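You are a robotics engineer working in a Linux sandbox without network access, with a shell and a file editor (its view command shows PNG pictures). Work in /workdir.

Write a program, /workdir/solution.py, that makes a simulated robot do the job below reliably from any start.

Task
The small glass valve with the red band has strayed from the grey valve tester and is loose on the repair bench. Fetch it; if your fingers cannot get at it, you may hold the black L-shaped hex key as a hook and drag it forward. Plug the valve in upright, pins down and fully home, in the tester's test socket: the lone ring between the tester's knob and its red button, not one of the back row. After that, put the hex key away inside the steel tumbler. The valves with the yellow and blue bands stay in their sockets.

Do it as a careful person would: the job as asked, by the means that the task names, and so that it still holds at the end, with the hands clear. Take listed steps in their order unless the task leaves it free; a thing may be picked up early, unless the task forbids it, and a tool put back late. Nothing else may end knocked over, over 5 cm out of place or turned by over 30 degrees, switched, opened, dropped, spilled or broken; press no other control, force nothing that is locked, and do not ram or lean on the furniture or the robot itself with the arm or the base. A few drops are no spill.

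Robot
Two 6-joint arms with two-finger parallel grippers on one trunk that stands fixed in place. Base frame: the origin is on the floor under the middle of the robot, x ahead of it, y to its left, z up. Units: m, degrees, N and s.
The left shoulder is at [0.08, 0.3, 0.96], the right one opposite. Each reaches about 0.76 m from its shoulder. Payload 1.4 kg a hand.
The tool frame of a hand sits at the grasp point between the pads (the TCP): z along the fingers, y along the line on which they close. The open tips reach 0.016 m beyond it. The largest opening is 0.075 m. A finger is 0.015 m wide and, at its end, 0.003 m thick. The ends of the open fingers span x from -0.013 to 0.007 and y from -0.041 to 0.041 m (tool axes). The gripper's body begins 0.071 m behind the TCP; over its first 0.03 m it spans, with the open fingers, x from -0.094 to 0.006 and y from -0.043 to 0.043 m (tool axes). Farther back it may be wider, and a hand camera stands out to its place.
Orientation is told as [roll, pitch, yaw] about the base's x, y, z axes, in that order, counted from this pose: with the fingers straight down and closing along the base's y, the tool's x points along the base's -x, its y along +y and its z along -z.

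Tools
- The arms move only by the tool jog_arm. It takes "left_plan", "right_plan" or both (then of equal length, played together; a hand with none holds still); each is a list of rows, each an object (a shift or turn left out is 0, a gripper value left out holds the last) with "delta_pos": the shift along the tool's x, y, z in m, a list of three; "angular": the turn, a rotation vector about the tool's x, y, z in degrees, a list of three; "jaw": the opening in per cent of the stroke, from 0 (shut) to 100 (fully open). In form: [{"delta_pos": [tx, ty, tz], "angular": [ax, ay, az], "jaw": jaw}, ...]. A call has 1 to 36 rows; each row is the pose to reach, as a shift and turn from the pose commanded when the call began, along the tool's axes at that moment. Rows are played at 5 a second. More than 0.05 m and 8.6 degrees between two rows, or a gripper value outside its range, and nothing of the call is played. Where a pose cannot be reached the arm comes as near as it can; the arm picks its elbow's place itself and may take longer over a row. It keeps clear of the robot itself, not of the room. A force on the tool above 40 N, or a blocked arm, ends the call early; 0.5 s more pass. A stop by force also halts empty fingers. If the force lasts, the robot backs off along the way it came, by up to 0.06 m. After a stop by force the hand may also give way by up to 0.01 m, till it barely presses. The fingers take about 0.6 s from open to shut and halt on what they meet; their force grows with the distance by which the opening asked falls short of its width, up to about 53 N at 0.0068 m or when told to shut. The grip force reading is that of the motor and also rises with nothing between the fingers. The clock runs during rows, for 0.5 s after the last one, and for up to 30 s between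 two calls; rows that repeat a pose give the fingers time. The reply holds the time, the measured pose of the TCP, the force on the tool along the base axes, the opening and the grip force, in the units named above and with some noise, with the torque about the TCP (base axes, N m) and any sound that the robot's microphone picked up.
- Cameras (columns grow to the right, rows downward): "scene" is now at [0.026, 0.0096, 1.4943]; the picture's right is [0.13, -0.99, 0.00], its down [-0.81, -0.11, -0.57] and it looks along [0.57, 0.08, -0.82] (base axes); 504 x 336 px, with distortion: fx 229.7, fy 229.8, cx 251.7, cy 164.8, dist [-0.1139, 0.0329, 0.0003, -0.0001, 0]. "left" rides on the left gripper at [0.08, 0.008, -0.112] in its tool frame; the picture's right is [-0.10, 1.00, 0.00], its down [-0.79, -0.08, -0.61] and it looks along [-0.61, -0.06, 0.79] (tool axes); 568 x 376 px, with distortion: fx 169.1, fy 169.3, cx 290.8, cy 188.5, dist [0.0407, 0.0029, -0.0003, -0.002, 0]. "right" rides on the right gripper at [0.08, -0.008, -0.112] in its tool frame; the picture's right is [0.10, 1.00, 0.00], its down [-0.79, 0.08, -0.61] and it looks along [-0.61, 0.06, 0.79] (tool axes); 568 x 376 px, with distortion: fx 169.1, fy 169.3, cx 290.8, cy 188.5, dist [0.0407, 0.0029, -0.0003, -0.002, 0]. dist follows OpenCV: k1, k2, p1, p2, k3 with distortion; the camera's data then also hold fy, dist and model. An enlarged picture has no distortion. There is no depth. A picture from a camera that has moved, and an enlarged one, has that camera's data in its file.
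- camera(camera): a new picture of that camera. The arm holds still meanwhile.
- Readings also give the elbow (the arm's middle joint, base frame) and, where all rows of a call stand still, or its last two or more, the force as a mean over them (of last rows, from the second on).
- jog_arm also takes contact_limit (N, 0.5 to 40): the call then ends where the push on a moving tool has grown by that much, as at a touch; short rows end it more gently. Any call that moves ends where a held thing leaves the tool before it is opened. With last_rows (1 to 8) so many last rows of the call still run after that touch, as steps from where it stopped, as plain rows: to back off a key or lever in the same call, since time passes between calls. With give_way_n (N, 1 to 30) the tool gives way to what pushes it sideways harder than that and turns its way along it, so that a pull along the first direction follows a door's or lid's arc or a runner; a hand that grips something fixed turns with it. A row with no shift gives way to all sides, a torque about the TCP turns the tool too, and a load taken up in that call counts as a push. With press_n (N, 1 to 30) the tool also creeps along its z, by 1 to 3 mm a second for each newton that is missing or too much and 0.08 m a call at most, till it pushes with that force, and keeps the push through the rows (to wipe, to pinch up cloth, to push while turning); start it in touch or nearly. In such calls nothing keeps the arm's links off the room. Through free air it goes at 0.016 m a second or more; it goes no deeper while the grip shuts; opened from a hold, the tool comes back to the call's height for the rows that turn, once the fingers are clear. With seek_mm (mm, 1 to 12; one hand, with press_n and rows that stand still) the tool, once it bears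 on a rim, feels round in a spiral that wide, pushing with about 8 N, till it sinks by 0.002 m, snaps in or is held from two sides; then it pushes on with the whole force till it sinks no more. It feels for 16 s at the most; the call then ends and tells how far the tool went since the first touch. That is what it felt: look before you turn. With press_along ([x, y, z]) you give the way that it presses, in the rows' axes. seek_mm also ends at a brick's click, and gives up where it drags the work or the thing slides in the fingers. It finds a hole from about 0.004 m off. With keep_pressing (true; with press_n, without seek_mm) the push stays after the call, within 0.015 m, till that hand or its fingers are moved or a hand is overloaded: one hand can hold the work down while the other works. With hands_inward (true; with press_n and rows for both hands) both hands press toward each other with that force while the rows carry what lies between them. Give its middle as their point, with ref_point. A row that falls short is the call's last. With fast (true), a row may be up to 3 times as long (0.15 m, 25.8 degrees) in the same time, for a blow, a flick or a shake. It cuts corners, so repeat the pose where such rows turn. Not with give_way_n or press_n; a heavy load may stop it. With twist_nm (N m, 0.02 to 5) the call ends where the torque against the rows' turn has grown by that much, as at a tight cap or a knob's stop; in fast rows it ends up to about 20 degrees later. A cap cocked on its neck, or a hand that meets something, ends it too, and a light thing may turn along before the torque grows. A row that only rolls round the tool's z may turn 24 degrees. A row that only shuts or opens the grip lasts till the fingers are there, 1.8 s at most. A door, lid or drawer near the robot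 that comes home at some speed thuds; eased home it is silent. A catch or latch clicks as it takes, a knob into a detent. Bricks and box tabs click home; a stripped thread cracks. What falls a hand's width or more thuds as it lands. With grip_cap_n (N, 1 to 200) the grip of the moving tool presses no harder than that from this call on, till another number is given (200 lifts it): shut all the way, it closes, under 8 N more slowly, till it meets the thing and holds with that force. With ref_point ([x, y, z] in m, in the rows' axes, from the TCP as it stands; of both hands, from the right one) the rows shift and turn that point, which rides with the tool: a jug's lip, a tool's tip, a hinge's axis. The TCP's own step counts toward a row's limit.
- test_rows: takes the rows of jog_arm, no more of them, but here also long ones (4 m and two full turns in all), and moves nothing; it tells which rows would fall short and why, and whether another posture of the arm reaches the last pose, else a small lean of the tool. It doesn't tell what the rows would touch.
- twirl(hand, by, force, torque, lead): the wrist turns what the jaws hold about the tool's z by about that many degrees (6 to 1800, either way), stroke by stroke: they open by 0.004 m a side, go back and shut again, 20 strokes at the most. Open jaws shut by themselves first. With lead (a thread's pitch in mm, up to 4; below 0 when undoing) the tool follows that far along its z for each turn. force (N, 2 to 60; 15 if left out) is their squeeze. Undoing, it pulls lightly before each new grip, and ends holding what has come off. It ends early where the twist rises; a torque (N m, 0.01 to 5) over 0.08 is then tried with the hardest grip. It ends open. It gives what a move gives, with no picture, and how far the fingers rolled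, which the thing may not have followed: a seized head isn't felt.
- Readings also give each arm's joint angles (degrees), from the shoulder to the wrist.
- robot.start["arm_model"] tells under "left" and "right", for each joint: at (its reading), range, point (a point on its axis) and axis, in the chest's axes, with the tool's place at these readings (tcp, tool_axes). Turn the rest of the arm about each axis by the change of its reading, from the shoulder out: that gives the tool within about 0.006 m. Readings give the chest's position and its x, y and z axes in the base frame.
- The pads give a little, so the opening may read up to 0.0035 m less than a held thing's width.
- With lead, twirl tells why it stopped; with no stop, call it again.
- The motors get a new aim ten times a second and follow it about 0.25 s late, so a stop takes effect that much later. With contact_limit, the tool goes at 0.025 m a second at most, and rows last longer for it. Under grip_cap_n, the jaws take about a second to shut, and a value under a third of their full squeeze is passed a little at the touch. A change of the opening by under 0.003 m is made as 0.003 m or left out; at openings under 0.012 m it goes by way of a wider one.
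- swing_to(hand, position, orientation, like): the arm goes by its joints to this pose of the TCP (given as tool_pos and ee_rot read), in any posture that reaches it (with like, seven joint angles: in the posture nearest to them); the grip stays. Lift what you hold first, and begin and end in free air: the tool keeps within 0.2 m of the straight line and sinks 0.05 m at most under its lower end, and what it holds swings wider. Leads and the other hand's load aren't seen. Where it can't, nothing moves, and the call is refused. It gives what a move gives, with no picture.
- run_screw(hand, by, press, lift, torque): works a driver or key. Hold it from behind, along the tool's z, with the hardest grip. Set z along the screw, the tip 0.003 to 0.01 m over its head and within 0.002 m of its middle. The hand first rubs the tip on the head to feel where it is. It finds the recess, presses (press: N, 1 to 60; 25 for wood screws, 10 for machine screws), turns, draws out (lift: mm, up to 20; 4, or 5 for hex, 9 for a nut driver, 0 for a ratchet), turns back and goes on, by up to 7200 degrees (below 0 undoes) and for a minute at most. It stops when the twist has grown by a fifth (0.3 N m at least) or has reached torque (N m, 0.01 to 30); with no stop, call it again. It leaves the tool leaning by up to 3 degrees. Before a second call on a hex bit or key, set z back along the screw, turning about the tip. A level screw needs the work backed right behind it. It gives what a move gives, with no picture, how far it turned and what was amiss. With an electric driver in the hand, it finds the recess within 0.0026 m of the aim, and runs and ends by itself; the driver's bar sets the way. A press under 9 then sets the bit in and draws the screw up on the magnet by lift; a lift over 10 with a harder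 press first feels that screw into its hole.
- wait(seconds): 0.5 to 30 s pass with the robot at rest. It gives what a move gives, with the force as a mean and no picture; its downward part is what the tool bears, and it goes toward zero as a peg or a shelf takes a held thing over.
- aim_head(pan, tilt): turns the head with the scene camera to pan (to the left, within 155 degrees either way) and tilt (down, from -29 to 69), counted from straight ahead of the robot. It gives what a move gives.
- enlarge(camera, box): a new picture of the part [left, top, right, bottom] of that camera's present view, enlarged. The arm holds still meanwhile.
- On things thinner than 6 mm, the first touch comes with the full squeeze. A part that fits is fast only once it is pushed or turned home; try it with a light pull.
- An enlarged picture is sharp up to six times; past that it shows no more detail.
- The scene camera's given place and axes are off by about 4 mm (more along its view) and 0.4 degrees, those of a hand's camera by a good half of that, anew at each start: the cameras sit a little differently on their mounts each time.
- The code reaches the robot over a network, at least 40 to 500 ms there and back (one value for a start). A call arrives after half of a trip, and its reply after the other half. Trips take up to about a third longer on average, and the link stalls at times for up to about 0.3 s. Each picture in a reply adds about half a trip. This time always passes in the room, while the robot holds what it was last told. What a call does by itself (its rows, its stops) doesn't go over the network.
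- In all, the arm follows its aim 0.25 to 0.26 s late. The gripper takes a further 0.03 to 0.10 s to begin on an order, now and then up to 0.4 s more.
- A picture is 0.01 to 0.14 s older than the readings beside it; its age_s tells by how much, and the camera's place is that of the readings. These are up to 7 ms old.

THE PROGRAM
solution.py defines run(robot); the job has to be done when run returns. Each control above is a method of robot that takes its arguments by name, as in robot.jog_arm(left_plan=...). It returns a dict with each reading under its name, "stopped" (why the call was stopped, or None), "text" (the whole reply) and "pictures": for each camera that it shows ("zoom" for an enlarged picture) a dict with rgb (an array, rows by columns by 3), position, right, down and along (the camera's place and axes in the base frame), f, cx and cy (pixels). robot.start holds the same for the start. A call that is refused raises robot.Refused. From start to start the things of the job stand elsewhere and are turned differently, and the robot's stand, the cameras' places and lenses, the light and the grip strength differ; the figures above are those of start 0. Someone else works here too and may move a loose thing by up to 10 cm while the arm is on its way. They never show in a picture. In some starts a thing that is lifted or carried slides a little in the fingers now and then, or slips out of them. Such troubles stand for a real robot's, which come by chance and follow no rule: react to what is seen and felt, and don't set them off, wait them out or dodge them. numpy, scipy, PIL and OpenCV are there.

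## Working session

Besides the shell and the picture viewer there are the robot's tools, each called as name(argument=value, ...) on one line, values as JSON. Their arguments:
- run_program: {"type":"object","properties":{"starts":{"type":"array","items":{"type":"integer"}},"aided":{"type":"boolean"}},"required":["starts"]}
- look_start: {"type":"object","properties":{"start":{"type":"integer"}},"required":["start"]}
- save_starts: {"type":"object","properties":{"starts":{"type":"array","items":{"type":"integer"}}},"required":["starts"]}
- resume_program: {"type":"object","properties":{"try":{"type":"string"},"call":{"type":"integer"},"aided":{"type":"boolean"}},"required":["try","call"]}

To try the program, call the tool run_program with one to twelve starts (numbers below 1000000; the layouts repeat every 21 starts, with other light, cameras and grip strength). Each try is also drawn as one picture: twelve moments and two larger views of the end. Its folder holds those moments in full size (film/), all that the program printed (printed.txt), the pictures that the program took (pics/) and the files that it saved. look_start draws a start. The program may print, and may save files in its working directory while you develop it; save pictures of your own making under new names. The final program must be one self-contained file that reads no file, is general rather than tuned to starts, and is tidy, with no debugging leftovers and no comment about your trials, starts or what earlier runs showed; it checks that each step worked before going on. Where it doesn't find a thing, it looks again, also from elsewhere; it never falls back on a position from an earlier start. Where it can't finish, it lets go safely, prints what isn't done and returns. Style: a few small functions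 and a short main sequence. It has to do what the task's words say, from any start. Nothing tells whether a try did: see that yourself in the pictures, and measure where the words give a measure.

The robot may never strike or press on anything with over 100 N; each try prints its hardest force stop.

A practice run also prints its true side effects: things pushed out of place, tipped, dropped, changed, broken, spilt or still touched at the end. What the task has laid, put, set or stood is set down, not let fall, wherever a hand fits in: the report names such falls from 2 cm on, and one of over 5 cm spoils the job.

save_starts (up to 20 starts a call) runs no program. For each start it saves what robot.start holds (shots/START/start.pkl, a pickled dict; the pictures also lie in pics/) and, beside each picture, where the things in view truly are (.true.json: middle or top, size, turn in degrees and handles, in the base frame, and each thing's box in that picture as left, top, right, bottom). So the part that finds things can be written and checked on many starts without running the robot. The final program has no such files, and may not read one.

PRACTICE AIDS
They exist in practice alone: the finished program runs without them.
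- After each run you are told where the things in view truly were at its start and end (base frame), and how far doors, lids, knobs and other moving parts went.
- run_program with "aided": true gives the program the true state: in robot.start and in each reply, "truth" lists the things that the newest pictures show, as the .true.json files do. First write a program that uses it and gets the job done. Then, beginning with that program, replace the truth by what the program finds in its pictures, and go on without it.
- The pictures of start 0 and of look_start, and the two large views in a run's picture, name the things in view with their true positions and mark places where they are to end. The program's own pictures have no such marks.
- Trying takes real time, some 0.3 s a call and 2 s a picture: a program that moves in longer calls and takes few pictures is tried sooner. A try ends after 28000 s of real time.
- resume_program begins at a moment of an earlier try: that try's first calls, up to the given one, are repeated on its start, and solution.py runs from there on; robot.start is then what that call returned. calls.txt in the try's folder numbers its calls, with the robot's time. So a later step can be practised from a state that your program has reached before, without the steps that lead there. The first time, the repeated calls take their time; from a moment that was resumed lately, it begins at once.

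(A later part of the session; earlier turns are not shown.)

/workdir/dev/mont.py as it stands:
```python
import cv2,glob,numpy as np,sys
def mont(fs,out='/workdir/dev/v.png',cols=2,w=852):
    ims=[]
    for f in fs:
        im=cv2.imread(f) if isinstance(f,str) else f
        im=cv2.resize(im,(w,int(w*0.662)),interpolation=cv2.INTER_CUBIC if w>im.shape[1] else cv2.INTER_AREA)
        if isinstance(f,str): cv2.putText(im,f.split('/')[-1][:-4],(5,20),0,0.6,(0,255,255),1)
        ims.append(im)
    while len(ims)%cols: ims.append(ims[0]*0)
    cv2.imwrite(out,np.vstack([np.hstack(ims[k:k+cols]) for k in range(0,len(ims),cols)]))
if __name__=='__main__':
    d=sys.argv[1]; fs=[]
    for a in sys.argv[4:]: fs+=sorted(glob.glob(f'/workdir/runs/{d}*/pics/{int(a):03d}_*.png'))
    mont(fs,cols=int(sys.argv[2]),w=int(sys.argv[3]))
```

View /workdir/dev/m0.png

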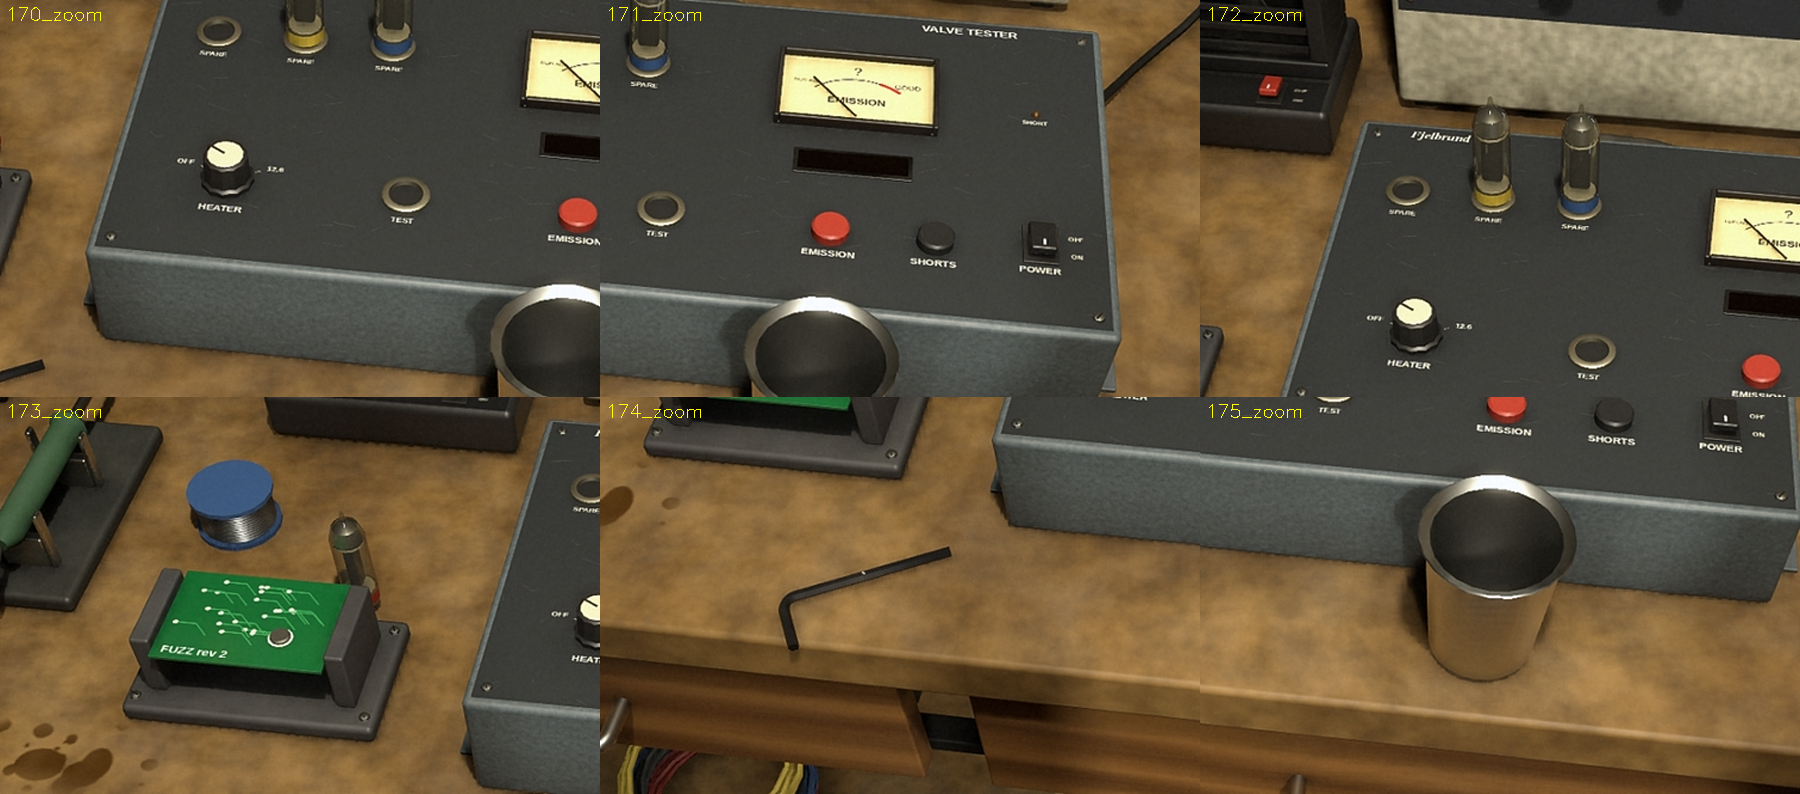

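View /workdir/dev/m1.png

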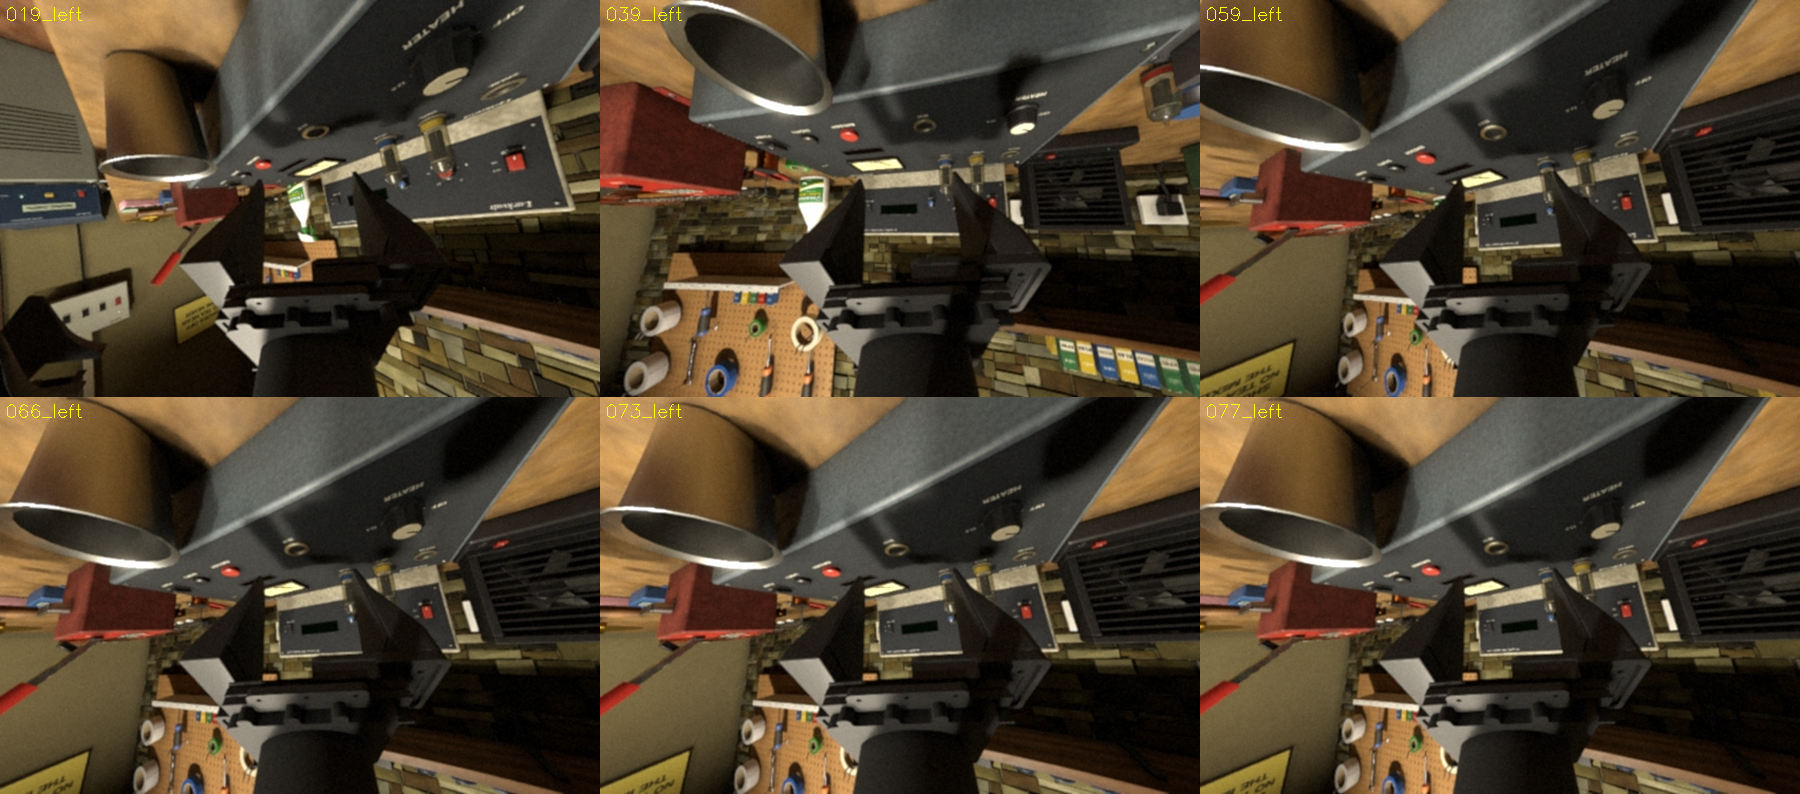

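```bash
cd /workdir; cat runs/007_start1/printed.txt; python3 - <<'E'
import pickle,numpy as np
np.set_printoptions(precision=4,suppress=True,linewidth=200)
st=pickle.load(open('shots/0/start.pkl','rb'))
print(st.keys())
for k,v in st['arm_model']['left'].items(): print(k,np.array(v))
print({k:v for k,v in st['pictures']['left'].items() if k!='rgb'})
st,log=pickle.load(open('runs/007_start1/log.pkl','rb'))
print(log[5]['reply']['text']);print(log[5]['reply'].keys())
E
```

```text
move left err mm [ 1.3  0.5 -5.1] deg [-0.2  0.8 -0.1] F [-0.2, -1.5, -2.6] None []
swing lag [-0.41  0.55 -0.6   0.13  0.2  -0.07]
wait [-0.03  0.56 -0.52  0.02  0.17 -0.11]
0.3 q [ 0.18 -0.53 -0.49 -0.05 -0.17  0.14] F [-1.4, 0.6, -0.1]
0.6 q [ 0.4  -0.19  0.02  0.39  0.41  0.26] F [-7.0, 5.4, -2.2]
0.9 q [ 0.77 -0.16  0.11  0.37  0.6   0.4 ] F [1.7, -0.5, 1.5]
1.2 q [0.92 0.49 0.66 0.79 0.64 0.95] F [-10.3, 4.5, -3.7]
1.5 q [1.33 0.9  1.04 0.97 1.18 1.04] F [-5.4, 3.1, -1.3]
1.8 q [1.51 1.13 1.2  1.19 1.25 1.59] F [-6.3, 3.7, -2.2]
2.1 q [1.88 1.57 2.03 2.06 1.68 1.95] F [-8.4, 4.8, -2.5]
1.8 q [1.8  1.57 2.1  1.87 1.62 1.7 ] F [2.0, -0.2, 1.9]
1.5 q [1.58 1.53 1.69 1.5  1.52 1.7 ] F [4.6, -1.9, 2.2]
1.2 q [1.31 1.51 1.62 1.47 1.49 1.67] F [-0.6, -0.2, -0.9]
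0.9 q [1.05 1.51 1.21 0.97 1.29 1.26] F [3.3, -1.9, 0.3]
0.6 q [0.76 1.48 1.18 0.93 1.04 1.06] F [7.4, -4.1, 2.2]
0.3 q [ 0.41  1.08  0.14 -0.03  0.62  0.75] F [4.2, -2.2, 0.0]
0.0 q [0.16 1.07 0.14 0.01 0.41 0.58] F [0.2, -0.9, -0.4]
-0.3 q [-0.2   0.97  0.11 -0.02  0.    0.27] F [-0.1, -1.0, -1.3]
-0.6 q [-0.38  0.23 -0.39 -0.32 -0.27 -0.4 ] F [11.4, -6.0, 2.8]
-0.9 q [-0.6   0.23 -0.4  -0.29 -0.37 -0.49] F [2.0, -1.0, -1.1]
-1.2 q [-0.96 -0.24 -0.88 -0.81 -0.8  -0.86] F [5.0, -2.7, 0.3]
-1.5 q [-1.3  -0.23 -0.88 -0.79 -1.09 -1.11] F [-1.1, -0.5, -1.1]
-1.2 q [-1.1  -0.27 -0.89 -0.89 -0.96 -1.03] F [7.5, -2.3, 2.3]
-0.9 q [-1.1  -0.23 -1.08 -0.99 -1.01 -0.95] F [-6.4, 2.6, -4.2]
-0.6 q [-0.89 -0.25 -1.08 -1.01 -0.97 -0.94] F [4.3, -1.0, 0.4]
-0.3 q [-0.44 -0.27 -0.3  -0.02 -0.41 -0.62] F [-3.6, 2.3, -1.9]
0.0 q [-0.11 -0.18 -0.27 -0.05 -0.19 -0.33] F [-1.0, 0.9, -1.3]
0.3 q [ 0.17 -0.19 -0.28 -0.01  0.12 -0.06] F [-6.2, 3.5, -2.0]
0.6 q [ 0.4  -0.19 -0.23  0.21  0.3   0.35] F [-5.3, 2.6, -2.3]
0.9 q [ 0.84 -0.07 -0.09  0.28  0.65  0.59] F [-2.1, 1.2, 0.3]
1.0 q [0.87 0.02 0.02 0.36 0.62 0.8 ] F [-6.7, 5.0, -2.0]
1.1 q [0.94 0.12 0.11 0.39 0.71 0.87] F [-5.0, 2.7, -1.6]
1.2 q [1.13 0.44 0.6  0.69 1.1  0.87] F [-6.4, 2.2, -2.1]
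1.3 q [1.25 0.51 0.67 0.64 1.2  0.96] F [-4.0, 2.0, -0.6]
1.4 q [1.23 0.83 1.14 1.18 1.12 1.28] F [-11.5, 5.1, -4.1]
wait [1.21 0.85 1.23 1.17 1.12 1.26]
dict_keys(['stopped', 'text', 't', 'left_tool_pos', 'left_ee_rot', 'left_ft_force', 'left_wrist_torque', 'left_gripper_width', 'left_grip_force', 'left_joint angles', 'left_elbow', 'right_tool_pos', 'right_ee_rot', 'right_ft_force', 'right_wrist_torque', 'right_gripper_width', 'right_grip_force', 'right_joint angles', 'right_elbow', 'chest position', 'chest axes', 'head pan, tilt', 'pictures', 'arm_model'])
at [ 0.13 26.77  0.   93.35 59.56 89.59 -0.28]
range [[-148.  173.]
 [ -88.  118.]
 [   0.    0.]
 [   2.  175.]
 [ -88.   88.]
 [   2.  178.]
 [-118.  118.]]
point [[ 0.06    0.3    -0.0409]
 [ 0.08    0.2999  0.    ]
 [ 0.08    0.2999  0.    ]
 [ 0.1989  0.2997  0.2357]
 [ 0.4409  0.2991  0.1647]
 [ 0.4809  0.2991  0.0909]
 [ 0.4416  0.2989  0.0554]]
axis [[ 0.      0.     -1.    ]
 [ 0.0022  1.      0.    ]
 [ 0.      0.      0.    ]
 [ 0.0022  1.      0.    ]
 [ 0.0022  1.      0.    ]
 [ 1.     -0.0022  0.0058]
 [-0.0058  0.0071  1.    ]]
slides [False False False False False False False]
tcp [ 0.3983  0.2983 -0.0758]
tool_axes [[-1.      0.007  -0.0058]
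 [ 0.0071  1.     -0.0071]
 [ 0.0058 -0.0071 -1.    ]]
{'position': array([0.3177, 0.3085, 0.9951]), 'right': array([ 0.1055,  0.9944, -0.006 ]), 'down': array([ 0.7831, -0.0794,  0.6168]), 'along': array([ 0.6129, -0.0698, -0.7871]), 'f': 169.1, 'cx': 290.8, 'cy': 188.5, 'fy': 169.3, 'dist': array([ 0.0407,  0.0029, -0.0003, -0.002 ,  0.    ]), 'model': 'radial', 'age_s': 0.035}
t: 6.8
left_tool_pos: [0.5965, 0.0645, 1.0014]
left_ee_rot: [0.1, -49.9, -22.1]
left_ft_force: [1.7, -0.5, 1.5]
left_wrist_torque: [0.02, 0.05, -0.07]
left_gripper_width: 0.0751
left_grip_force: 0.1
left_joint angles: [24.0, 37.0, 0.0, 62.4, 30.7, 91.6, 1.2]
left_elbow: [0.223, 0.2271, 1.1711]
right_tool_pos: [0.3983, -0.2995, 0.8846]
right_ee_rot: [0.4, -0.2, 0.2]
right_ft_force: [-0.6, -0.5, -0.6]
right_wrist_torque: [0.0, -0.01, 0.01]
right_gripper_width: 0.0751
right_grip_force: 0.1
right_joint angles: [-0.1, 26.8, 0.0, 93.3, 59.7, 89.6, -0.2]
right_elbow: [0.199, -0.3, 1.1959]
left joints allow a turn about the tool's z of: [120.0, -110.0]
chest position: [-0.0001, 0.0, 0.96]
chest axes: [[1.0, 0.0, 0.0], [0.0, 1.0, 0.0], [0.0, 0.0, 1.0]]
head pan, tilt: [-0.4, 54.9]
dict_keys(['stopped', 'text', 't', 'left_tool_pos', 'left_ee_rot', 'left_ft_force', 'left_wrist_torque', 'left_gripper_width', 'left_grip_force', 'left_joint angles', 'left_elbow', 'right_tool_pos', 'right_ee_rot', 'right_ft_force', 'right_wrist_torque', 'right_gripper_width', 'right_grip_force', 'right_joint angles', 'right_elbow', "left joints allow a turn about the tool's z of", 'chest position', 'chest axes', 'head pan, tilt', 'pictures'])
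```

```bash
cd /workdir; cat dev/fit3.py | head -50; cat dev/tab.py; python3 dev/tab.py | head -60; cat runs/006_start0/solution.py
```

```text
from fit2 import *
def fkz(K,Q,T):
    N=len(Q);R=np.tile(np.eye(3),(N,1,1));t=np.zeros((N,3))
    for j,i in enumerate(K.idx):
        a=K.ax[i]/np.linalg.norm(K.ax[i]);t=t+R@T[j]
        Ri=Rot.from_rotvec(np.outer(np.radians(Q[:,j]-K.at[i]),a)).as_matrix()
        t=t+np.einsum('nij,nj->ni',R,K.pt[i]-Ri@K.pt[i]);R=R@Ri
    return R@K.tcp+t,R@K.R
SL=dict(off=6,sag=6,cam=3,camr=3,back=6,base=3,baser=3,link=15,gain=6)
def split(z):
    o={};k=0
    for n,m in SL.items(): o[n]=z[k:k+m];k+=m
    return o
def campose(d,z):
    z=split(z);K=d['K']
    p,R=fkz(K,d['Q']+z['off']+z['sag']*d['G']+z['back']*d['sg']+z['gain']/100*(d['Q']-K.at[K.idx]),np.r_[z['base'],z['link']].reshape(6,3)/1e3)
    B=Rot.from_rotvec(z['baser'],degrees=True).as_matrix();p=(p-K.pt[0])@B.T+K.pt[0];R=B@R
    return p+np.einsum('nij,nj->ni',R,d['c']+z['cam']/1e3),R@Rot.from_rotvec(z['camr'],degrees=True).as_matrix()@d['Rc'],p,R
def resid(d,z):
    C,R,_,_=campose(d,z);Y=np.einsum('nji,nj->ni',R[d['i']],d['X']-C[d['i']])
    return (Y[:,:2]/Y[:,2:]-d['n'])*169
def run(**sg):
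    sig=np.concatenate([np.ones(m)*sg.get(n,0) for n,m in SL.items()]);on=sig>0;print('==',sg)
    for d in data.values():
        def full(x): z=np.zeros(len(sig));z[on]=x*sig[on];return z
        x=least_squares(lambda x:np.r_[np.arcsinh(resid(d,full(x)).ravel()/.3),x],np.zeros(on.sum())).x;z=full(x)
        e=np.linalg.norm(resid(d,z),axis=1);print(' res med %.2f p90 %.2f'%(np.median(e),np.percentile(e,90)),*[f'{n} {v}' for n,v in split(z).items() if n in sg])
if __name__=='__main__':
  b=dict(off=4,cam=2,camr=.2)
  run(**b,base=20);run(**b,base=20,back=.2);run(**b,link=10);run(**b,base=20,back=.2,sag=1);run(**b,base=20,back=.2,sag=1,baser=1);run(**b,base=20,back=.2,sag=1,baser=1,link=5);run(**b,base=20,back=.2,sag=1,baser=1,gain=3)
import json,glob,pickle,os
for s in sorted(int(x) for x in os.listdir('shots')):
    f=f'shots/{s}/pics/000_scene.true.json'
    if not os.path.exists(f): continue
    T={}
    for c in ['scene','left','right']:
        for t in json.load(open(f'shots/{s}/pics/000_{c}.true.json'))['things']:
            T[(t['name'],tuple(t.get('centre',[])))]=t
    st=pickle.load(open(f'shots/{s}/start.pkl','rb'))
    print('==',s,st['head pan, tilt'],st['left_tool_pos'],st['right_tool_pos'],st['chest position'])
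    for (n,c),t in sorted(T.items()):
        if n in('banded valve','hex key','steel tumbler','valve tester test socket','heater voltage knob','emission test button'):
            print('   ',n,c,t.get('size'),t.get('yaw'),t.get('tilt'),t.get('foot_top_z'),t.get('handles'))
== 0 [7.6, 55.2] [0.3983, 0.2983, 0.8843] [0.3979, -0.3026, 0.8845] [0.0001, -0.0001, 0.9599]
    banded valve (0.7, 0.32, 0.853) [0.021, 0.021, 0.066] 0.0 0 [0.82, 0.886] None
    banded valve (0.741, 0.08, 0.918) [0.021, 0.021, 0.066] -90.0 0 [0.885, 0.951] None
    banded valve (0.741, 0.13, 0.918) [0.021, 0.021, 0.066] -90.0 0 [0.885, 0.951] None
    emission test button (0.621, -0.03, 0.894) None None None None [[0.621, -0.03, 0.897]]
    heater voltage knob (0.626, 0.155, 0.899) None None None None [[0.626, 0.155, 0.903]]
    hex key (0.509, 0.281, 0.822) [0.095, 0.036, 0.005] 118.0 0 [0.82, 0.825] [[0.527, 0.28, 0.822]]
    steel tumbler (0.524, -0.029, 0.864) [0.076, 0.074, 0.087] 42.0 0 [0.82, 0.907] None
    valve tester test socket (0.626, 0.06, 0.892) [0.026, 0.026, 0.003] -90.0 0 [0.89, 0.893] None
== 1 [-0.4, 54.9] [0.3999, 0.2991, 0.8851] [0.3983, -0.2994, 0.8846] [-0.0001, 0.0, 0.96]
    banded valve (0.7, 0.32, 0.853) [0.021, 0.021, 0.066] 0.0 0 [0.82, 0.886] None
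    banded valve (0.741, 0.08, 0.918) [0.021, 0.021, 0.066] -90.0 0 [0.885, 0.951] None
    banded valve (0.741, 0.13, 0.918) [0.021, 0.021, 0.066] -90.0 0 [0.885, 0.951] None
    emission test button (0.621, -0.03, 0.894) None None None None [[0.621, -0.03, 0.897]]
    heater voltage knob (0.626, 0.155, 0.899) None None None None [[0.626, 0.155, 0.903]]
    hex key (0.53, 0.216, 0.822) [0.095, 0.036, 0.005] 105.0 0 [0.82, 0.825] [[0.547, 0.211, 0.822]]
    steel tumbler (0.527, -0.068, 0.864) [0.076, 0.074, 0.087] -15.0 0 [0.82, 0.907] None
    valve tester test socket (0.626, 0.06, 0.892) [0.026, 0.026, 0.003] -90.0 0 [0.89, 0.893] None
== 3 [6.3, 46.1] [0.3985, 0.3004, 0.885] [0.3973, -0.3033, 0.8844] [0.0, 0.0, 0.9599]
    banded valve (0.7, 0.27, 0.853) [0.021, 0.021, 0.066] 0.0 0 [0.82, 0.886] None
    banded valve (0.741, 0.08, 0.918) [0.021, 0.021, 0.066] -90.0 0 [0.885, 0.951] None
    emission test button (0.621, -0.08, 0.894) None None None None [[0.621, -0.08, 0.897]]
    heater voltage knob (0.626, 0.105, 0.899) None None None None [[0.626, 0.105, 0.903]]
    hex key (0.549, 0.212, 0.822) [0.095, 0.036, 0.005] -151.0 0 [0.82, 0.825] [[0.55, 0.23, 0.822]]
    steel tumbler (0.524, -0.13, 0.864) [0.076, 0.074, 0.087] -87.0 0 [0.82, 0.907] None
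    valve tester test socket (0.626, 0.01, 0.892) [0.026, 0.026, 0.003] -90.0 0 [0.89, 0.893] None
== 4 [62.9, 41.2] [0.3935, 0.3008, 0.8914] [0.3966, -0.2996, 0.8844] [-0.0002, 0.0001, 0.9601]
    banded valve (0.269, 0.792, 0.853) [0.021, 0.021, 0.066] 45.0 0 [0.82, 0.886] None
    banded valve (0.432, 0.687, 0.918) [0.021, 0.021, 0.066] -45.0 0 [0.885, 0.951] None
    emission test button (0.46, 0.489, 0.894) None None None None [[0.46, 0.489, 0.897]]
    hex key (0.141, 0.653, 0.822) [0.095, 0.036, 0.005] 123.0 0 [0.82, 0.825] [[0.159, 0.654, 0.822]]
    steel tumbler (0.553, 0.294, 0.864) [0.076, 0.074, 0.087] 57.0 0 [0.82, 0.907] None
== 5 [21.5, 50.5] [0.3982, 0.301, 0.8838] [0.3965, -0.3012, 0.8839] [-0.0001, 0.0, 0.9602]
    banded valve (0.7, 0.32, 0.853) [0.021, 0.021, 0.066] 0.0 0 [0.82, 0.886] None
    banded valve (0.741, 0.08, 0.918) [0.021, 0.021, 0.066] -90.0 0 [0.885, 0.951] None
    banded valve (0.741, 0.13, 0.918) [0.021, 0.021, 0.066] -90.0 0 [0.885, 0.951] None
    emission test button (0.621, -0.03, 0.894) None None None None [[0.621, -0.03, 0.897]]
    heater voltage knob (0.626, 0.155, 0.899) None None None None [[0.626, 0.155, 0.903]]
    hex key (0.536, 0.267, 0.822) [0.095, 0.036, 0.005] -42.0 0 [0.82, 0.825] [[0.519, 0.262, 0.822]]
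    steel tumbler (0.509, -0.014, 0.864) [0.076, 0.074, 0.087] 176.0 0 [0.82, 0.907] None
    valve tester test socket (0.626, 0.06, 0.892) [0.026, 0.026, 0.003] -90.0 0 [0.89, 0.893] None
== 6 [50.3, 50.7] [0.086, 0.6425, 0.883] [0.3973, -0.2995, 0.8846] [-0.0002, 0.0, 0.9599]
    banded valve (0.304, 0.757, 0.853) [0.021, 0.021, 0.066] 45.0 0 [0.82, 0.886] None
    banded valve (0.467, 0.651, 0.918) [0.021, 0.021, 0.066] -45.0 0 [0.885, 0.951] None
    banded valve (0.503, 0.616, 0.918) [0.021, 0.021, 0.066] -45.0 0 [0.885, 0.951] None
    emission test button (0.496, 0.453, 0.894) None None None None [[0.496, 0.453, 0.897]]
    heater voltage knob (0.368, 0.588, 0.899) None None None None [[0.368, 0.588, 0.903]]
    hex key (0.176, 0.658, 0.822) [0.095, 0.036, 0.005] -25.0 0 [0.82, 0.825] [[0.161, 0.649, 0.822]]
    steel tumbler (0.45, 0.346, 0.864) [0.076, 0.074, 0.087] -103.0 0 [0.82, 0.907] None
    valve tester test socket (0.436, 0.52, 0.892) [0.026, 0.026, 0.003] -45.0 0 [0.89, 0.893] None
== 7 [16.4, 46.9] [0.3975, 0.2989, 0.8857] [0.3973, -0.2972, 0.8846] [-0.0001, 0.0001, 0.96]
    banded valve (0.7, 0.32, 0.853) [0.021, 0.021, 0.066] 0.0 0 [0.82, 0.886] None
    banded valve (0.741, 0.08, 0.918) [0.021, 0.021, 0.066] -90.0 0 [0.885, 0.951] None
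    banded valve (0.741, 0.13, 0.918) [0.021, 0.021, 0.066] -90.0 0 [0.885, 0.951] None
    emission test button (0.621, -0.03, 0.894) None None None None [[0.621, -0.03, 0.897]]
    heater voltage knob (0.626, 0.155, 0.899) None None None None [[0.626, 0.155, 0.903]]
    hex key (0.5, 0.259, 0.822) [0.095, 0.036, 0.005] 80.0 0 [0.82, 0.825] [[0.513, 0.247, 0.822]]
    steel tumbler (0.511, -0.115, 0.864) [0.076, 0.074, 0.087] -75.0 0 [0.82, 0.907] None
    valve tester test socket (0.626, 0.06, 0.892) [0.026, 0.026, 0.003] -90.0 0 [0.89, 0.893] None
== 8 [1.1, 42.4] [0.3946, 0.3013, 0.8962] [0.398, -0.3027, 0.8845] [-0.0001, 0.0, 0.9599]
exec(open('/workdir/dev/lib.py').read()); exec(open('/workdir/dev/mot.py').read())
def run(robot):
    g=Rig(robot); sc=robot.start['pictures']['scene']
    try:
        g.move('right',[0.3,-0.35,1.02],aim(0,20))
        g.move('left',[0.40,0.3,1.02],aim(0,10))
        rng=np.random.default_rng(1);K=g.kin['left'];L=[]
        while len(L)<44:
            P=rng.uniform([.42,-.02,.97],[.66,.36,1.08]);yaw=np.degrees(np.arctan2(P[1]-.3,P[0]-.06))
            R=aim(yaw+rng.uniform(-35,20),rng.uniform(-10,62),rng.uniform(-50,50))
            q,e=K.ik(P,R);c=P+R@[.08,0,-.112]
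            if e>1e-3 or q[3]<30 or c[2]<1.0: continue
            Rc=R@np.array([[-.1,1,0],[-.79,-.08,-.61],[-.61,-.06,.79]]).T
            Y=(np.array([[.626,.155,.9],[.621,-.03,.9],[.726,-.04,.9],[.741,.18,.89]])-c)@Rc;uv=Y[:,:2]/Y[:,2:]*169+[290,188]
            vis=(Y[:,2]>0)&(uv[:,0]>30)&(uv[:,0]<540)&(uv[:,1]>20)&(uv[:,1]<350)&((uv[:,1]<170)|(abs(uv[:,0]-295)>(uv[:,1]-160)*1.2+60))
            if vis.sum()<3: continue
            L.append((P,R,q))
        cur=np.array(g.last['left_joint angles']);n=0
        while L:
            i=min(range(len(L)),key=lambda i:np.abs(L[i][2]-cur).sum());P,R,cur=L.pop(i)
            try: g.swing('left',P,R)
            except robot.Refused as e: print(e);continue
            g.call('wait',seconds=.5)
            p=g.pic('left','cal');n+=1
            if n%6==0:
                g.zoom('left',p,[.626,.09,.89],2.5,'z');g.zoom('left',p,[.68,-.03,.89],2.5,'z')
        g.swing('left',[.3,.42,1.0],aim(20,10))
        for X in([.626,.12,.89],[.66,-.06,.89],[.74,.13,.9],[.68,.35,.85],[.52,.27,.82],[.524,-.03,.87]): g.zoom('scene',sc,X,6,'scene')
    finally: g.save()Traceback (most recent call last):
  File "/workdir/dev/tab.py", line 13, in <module>
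    print('   ',n,c,t.get('size'),t.get('yaw'),t.get('tilt'),t.get('foot_top_z'),t.get('handles'))
    ~~~~~^^^^^^^^^^^^^^^^^^^^^^^^^^^^^^^^^^^^^^^^^^^^^^^^^^^^^^^^^^^^^^^^^^^^^^^^^^^^^^^^^^^^^^^^^
BrokenPipeError: [Errno 32] Broken pipe
```

```bash
cd /workdir; python3 dev/mont.py 005_start0 2 800 11 12 13 14; cp dev/v.png dev/m0.png; cat runs/005_start0/solution.py | head -40; ls runs/004_start0/pics | grep png | tr '\n' ' '
```

```text
exec(open('/workdir/dev/lib.py').read()); exec(open('/workdir/dev/mot.py').read())
def run(robot):
    g=Rig(robot); sc=robot.start['pictures']['scene']
    try:
        g.zoom('scene',sc,[0.35,0.3,0.98],4)
        g.move('right',[0.40,-0.25,1.02],aim(10,30))
        g.swing('right',[0.5,0.0,1.0],aim(60,55))
        g.move('left',[0.45,0.3,1.0],aim(0,30))
        g.move('left',[0.64,0.32,0.96],aim(2,48))
        g.move('left',[0.64,0.32,0.96],aim(2,48))
        g.move('left',[0.68,0.32,0.91],aim(2,48))
        g.move('left',[0.68,0.32,0.91],aim(2,48))
        p=g.pic('left'); g.zoom('left',p,[0.7,0.32,0.86],4)
        p=g.pic('right'); g.zoom('right',p,[0.63,0.32,0.88],3)
        g.move('left',[0.6,0.32,1.0],aim(2,48))
        g.swing('right',[0.4,-0.25,1.02],aim(10,30))
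        rng=np.random.default_rng(0)
        for i in range(14):
            P=np.array([0.58,0.08,0.99])+rng.uniform(-1,1,3)*[0.04,0.06,0.025]
            g.move('left',P,aim(-22+rng.uniform(-15,15),50+rng.uniform(-4,8),rng.uniform(-10,10)))
            g.pic('left','cal')
        g.move('left',[0.6,0.07,0.98],aim(-22,48))
        g.pic('left','cal')
        for d in ([0.002,0,0],)*3+([-0.002,0,0],)*4+([0,0.002,0],)*3+([0,-0.002,0],)*4+([0,0,0.002],)*3+([0,0,-0.002],)*4:
            p0,R0_=g.pose('left'); g.shift('left',d); p1,R1=g.pose('left')
            print(d,np.round((p1-p0)*1e3,1),np.round(Rot.from_matrix(R1@R0_.T).as_rotvec(degrees=True),1),g.last['left_ft_force'])
            g.pic('left','small')
    finally: g.save()
000_left.png 000_right.png 000_scene.png 002_left.png 003_zoom.png 004_zoom.png 005_zoom.png 
```

View /workdir/dev/m0.png

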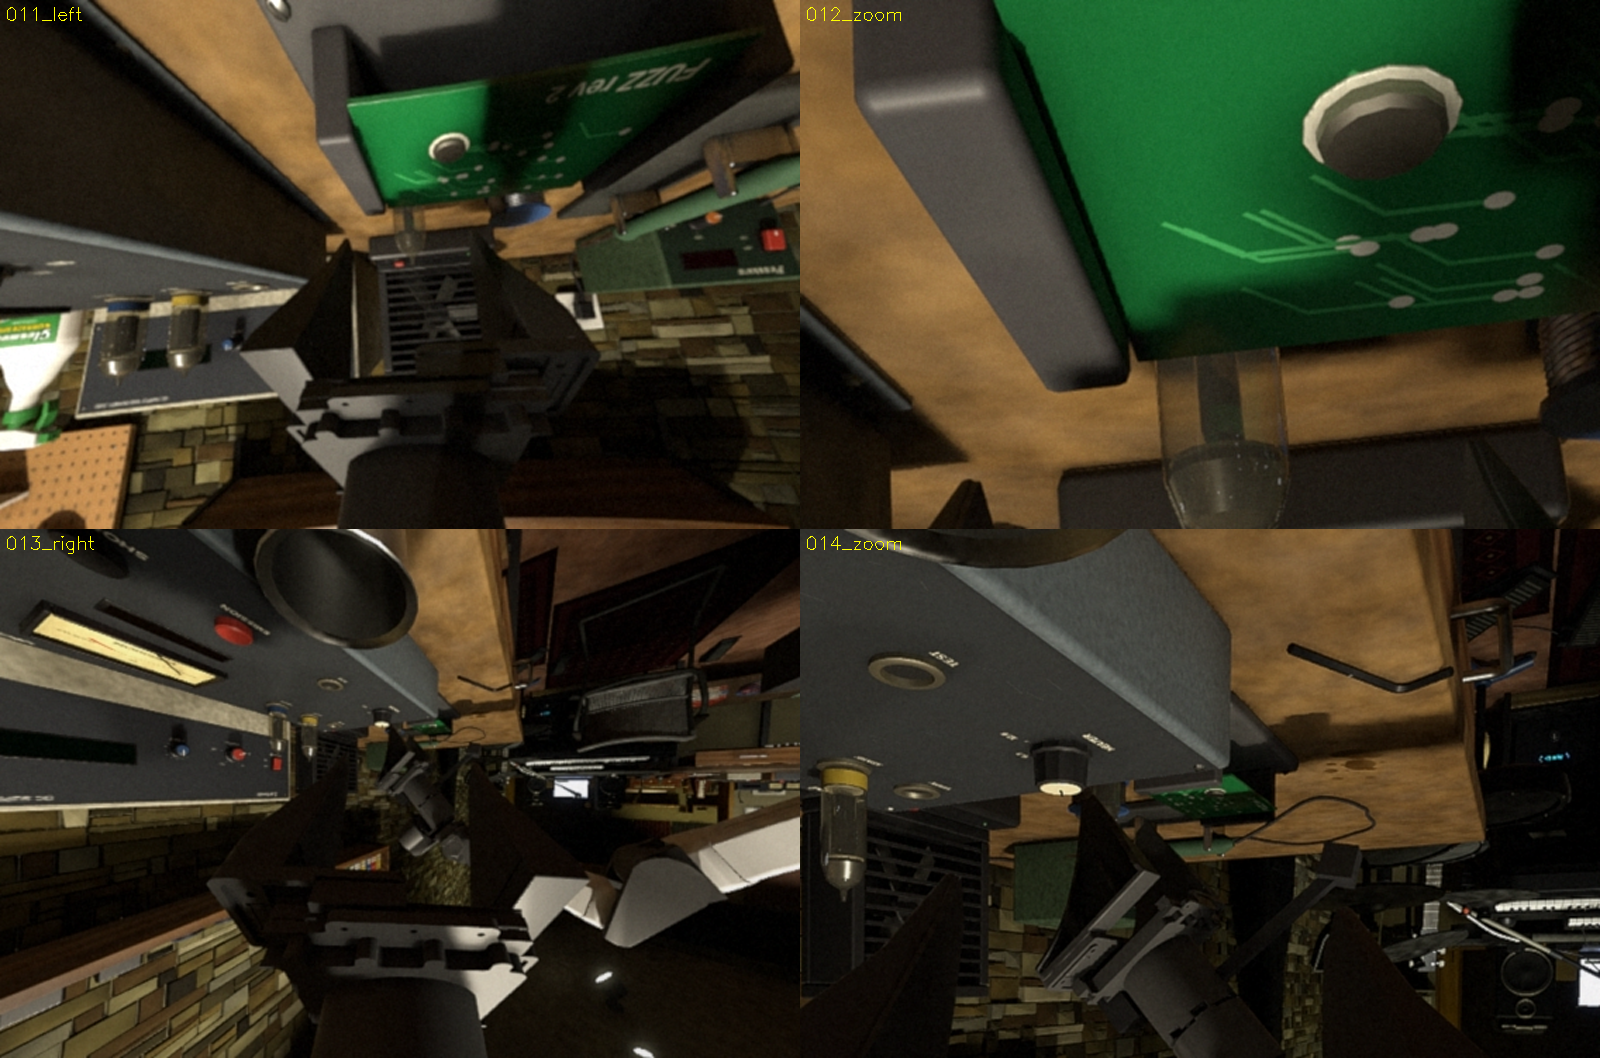

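```bash
cd /workdir; python3 - <<'E'
import pickle,numpy as np
np.set_printoptions(precision=4,suppress=True,linewidth=200)
st,log=pickle.load(open('runs/006_start0/log.pkl','rb'))
for e in log:
    if e['tag'] in('cal','z','scene'):
        i=log.index(e) if 0 else 0
n=0
for k,e in enumerate(log):
    if e['tag']=='z' and n<2:
        n+=1
        for f in (log[k-1],e): print(f['args'],{a:(b.shape if a=='rgb' else b) for a,b in list(f['reply']['pictures'].values())[0].items()})
e=log[-1];print(e['args'],{a:(b.shape if a=='rgb' else b) for a,b in list(e['reply']['pictures'].values())[0].items()})
print({a:(b.shape if a=='rgb' else b) for a,b in st['pictures']['scene'].items()})
for k,v in st['arm_model']['right'].items(): print(k,np.array(v).tolist())
E
python3 - <<'E'
import sys;sys.path.insert(0,'/workdir/dev')
from mont import mont
mont([f'/workdir/shots/{s}/pics/000_scene.png' for s in (1,4,44,6,8,11,13,19,17)],cols=3,w=640)
E
```

```text
{'camera': 'left'} {'position': array([0.491 , 0.1988, 1.0461]), 'right': array([ 0.5737,  0.743 , -0.3448]), 'down': array([0.1674, 0.3056, 0.9373]), 'along': array([ 0.8017, -0.5954,  0.051 ]), 'f': 169.1, 'cx': 290.8, 'cy': 188.5, 'fy': 169.3, 'dist': array([ 0.0407,  0.0029, -0.0003, -0.002 ,  0.    ]), 'model': 'radial', 'age_s': 0.039, 'rgb': (376, 568, 3)}
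{'camera': 'left', 'box': [230.73644708103987, 0.0, 457.9364470810399, 150.4]} {'position': array([0.491 , 0.1988, 1.0461]), 'right': array([ 0.5737,  0.743 , -0.3448]), 'down': array([0.1674, 0.3056, 0.9373]), 'along': array([ 0.8018, -0.5954,  0.051 ]), 'f': 434.8, 'cx': 153.0, 'cy': 461.3, 'age_s': 0.029, 'rgb': (377, 568, 3)}
{'camera': 'left', 'box': [230.73644708103987, 0.0, 457.9364470810399, 150.4]} {'position': array([0.491 , 0.1988, 1.0461]), 'right': array([ 0.5737,  0.743 , -0.3448]), 'down': array([0.1674, 0.3056, 0.9373]), 'along': array([ 0.8018, -0.5954,  0.051 ]), 'f': 434.8, 'cx': 153.0, 'cy': 461.3, 'age_s': 0.029, 'rgb': (377, 568, 3)}
{'camera': 'left', 'box': [172.28171280829386, 0.0, 399.4817128082939, 150.4]} {'position': array([0.491 , 0.1988, 1.0461]), 'right': array([ 0.5737,  0.743 , -0.3448]), 'down': array([0.1674, 0.3056, 0.9373]), 'along': array([ 0.8018, -0.5954,  0.051 ]), 'f': 431.5, 'cx': 294.7, 'cy': 457.9, 'age_s': 0.042, 'rgb': (377, 568, 3)}
{'camera': 'scene', 'box': [240.23337104849838, 123.68790336705027, 324.2333710484984, 179.68790336705027]} {'position': array([0.026 , 0.0096, 1.4943]), 'right': array([ 0.1329, -0.9911,  0.    ]), 'down': array([-0.8143, -0.1092, -0.5701]), 'along': array([ 0.5651,  0.0758, -0.8216]), 'f': 1343.0, 'cx': 70.5, 'cy': 243.6, 'age_s': 0.037, 'rgb': (332, 504, 3)}
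{'position': array([0.026 , 0.0096, 1.4943]), 'right': array([ 0.1329, -0.9911,  0.    ]), 'down': array([-0.8143, -0.1092, -0.5701]), 'along': array([ 0.5651,  0.0758, -0.8216]), 'f': 229.7, 'cx': 251.7, 'cy': 164.8, 'fy': 229.8, 'dist': array([-0.1139,  0.0329,  0.0003, -0.0001,  0.    ]), 'model': 'radial', 'age_s': 0.024, 'rgb': (336, 504, 3)}
at [-0.26, 26.75, 0.0, 93.33, 59.71, 90.3, -0.35]
range [[-148.0, 173.0], [-88.0, 118.0], [0.0, 0.0], [2.0, 175.0], [-88.0, 88.0], [2.0, 178.0], [-118.0, 118.0]]
point [[0.06, -0.3, -0.0409], [0.08, -0.3001, 0.0], [0.08, -0.3001, 0.0], [0.1988, -0.3006, 0.2357], [0.4409, -0.3017, 0.1648], [0.4807, -0.3019, 0.091], [0.4413, -0.3019, 0.0555]]
axis [[0.0, 0.0, 1.0], [0.0046, 1.0, 0.0], [0.0, 0.0, 0.0], [0.0046, 1.0, 0.0], [0.0046, 1.0, 0.0], [-1.0, 0.0046, -0.0035], [0.0035, -0.0053, -1.0]]
slides [False, False, False, False, False, False, False]
tcp [0.3978, -0.3027, -0.0756]
tool_axes [[-1.0, -0.0015, -0.0035], [-0.0015, 1.0, -0.0053], [0.0035, -0.0053, -1.0]]
```

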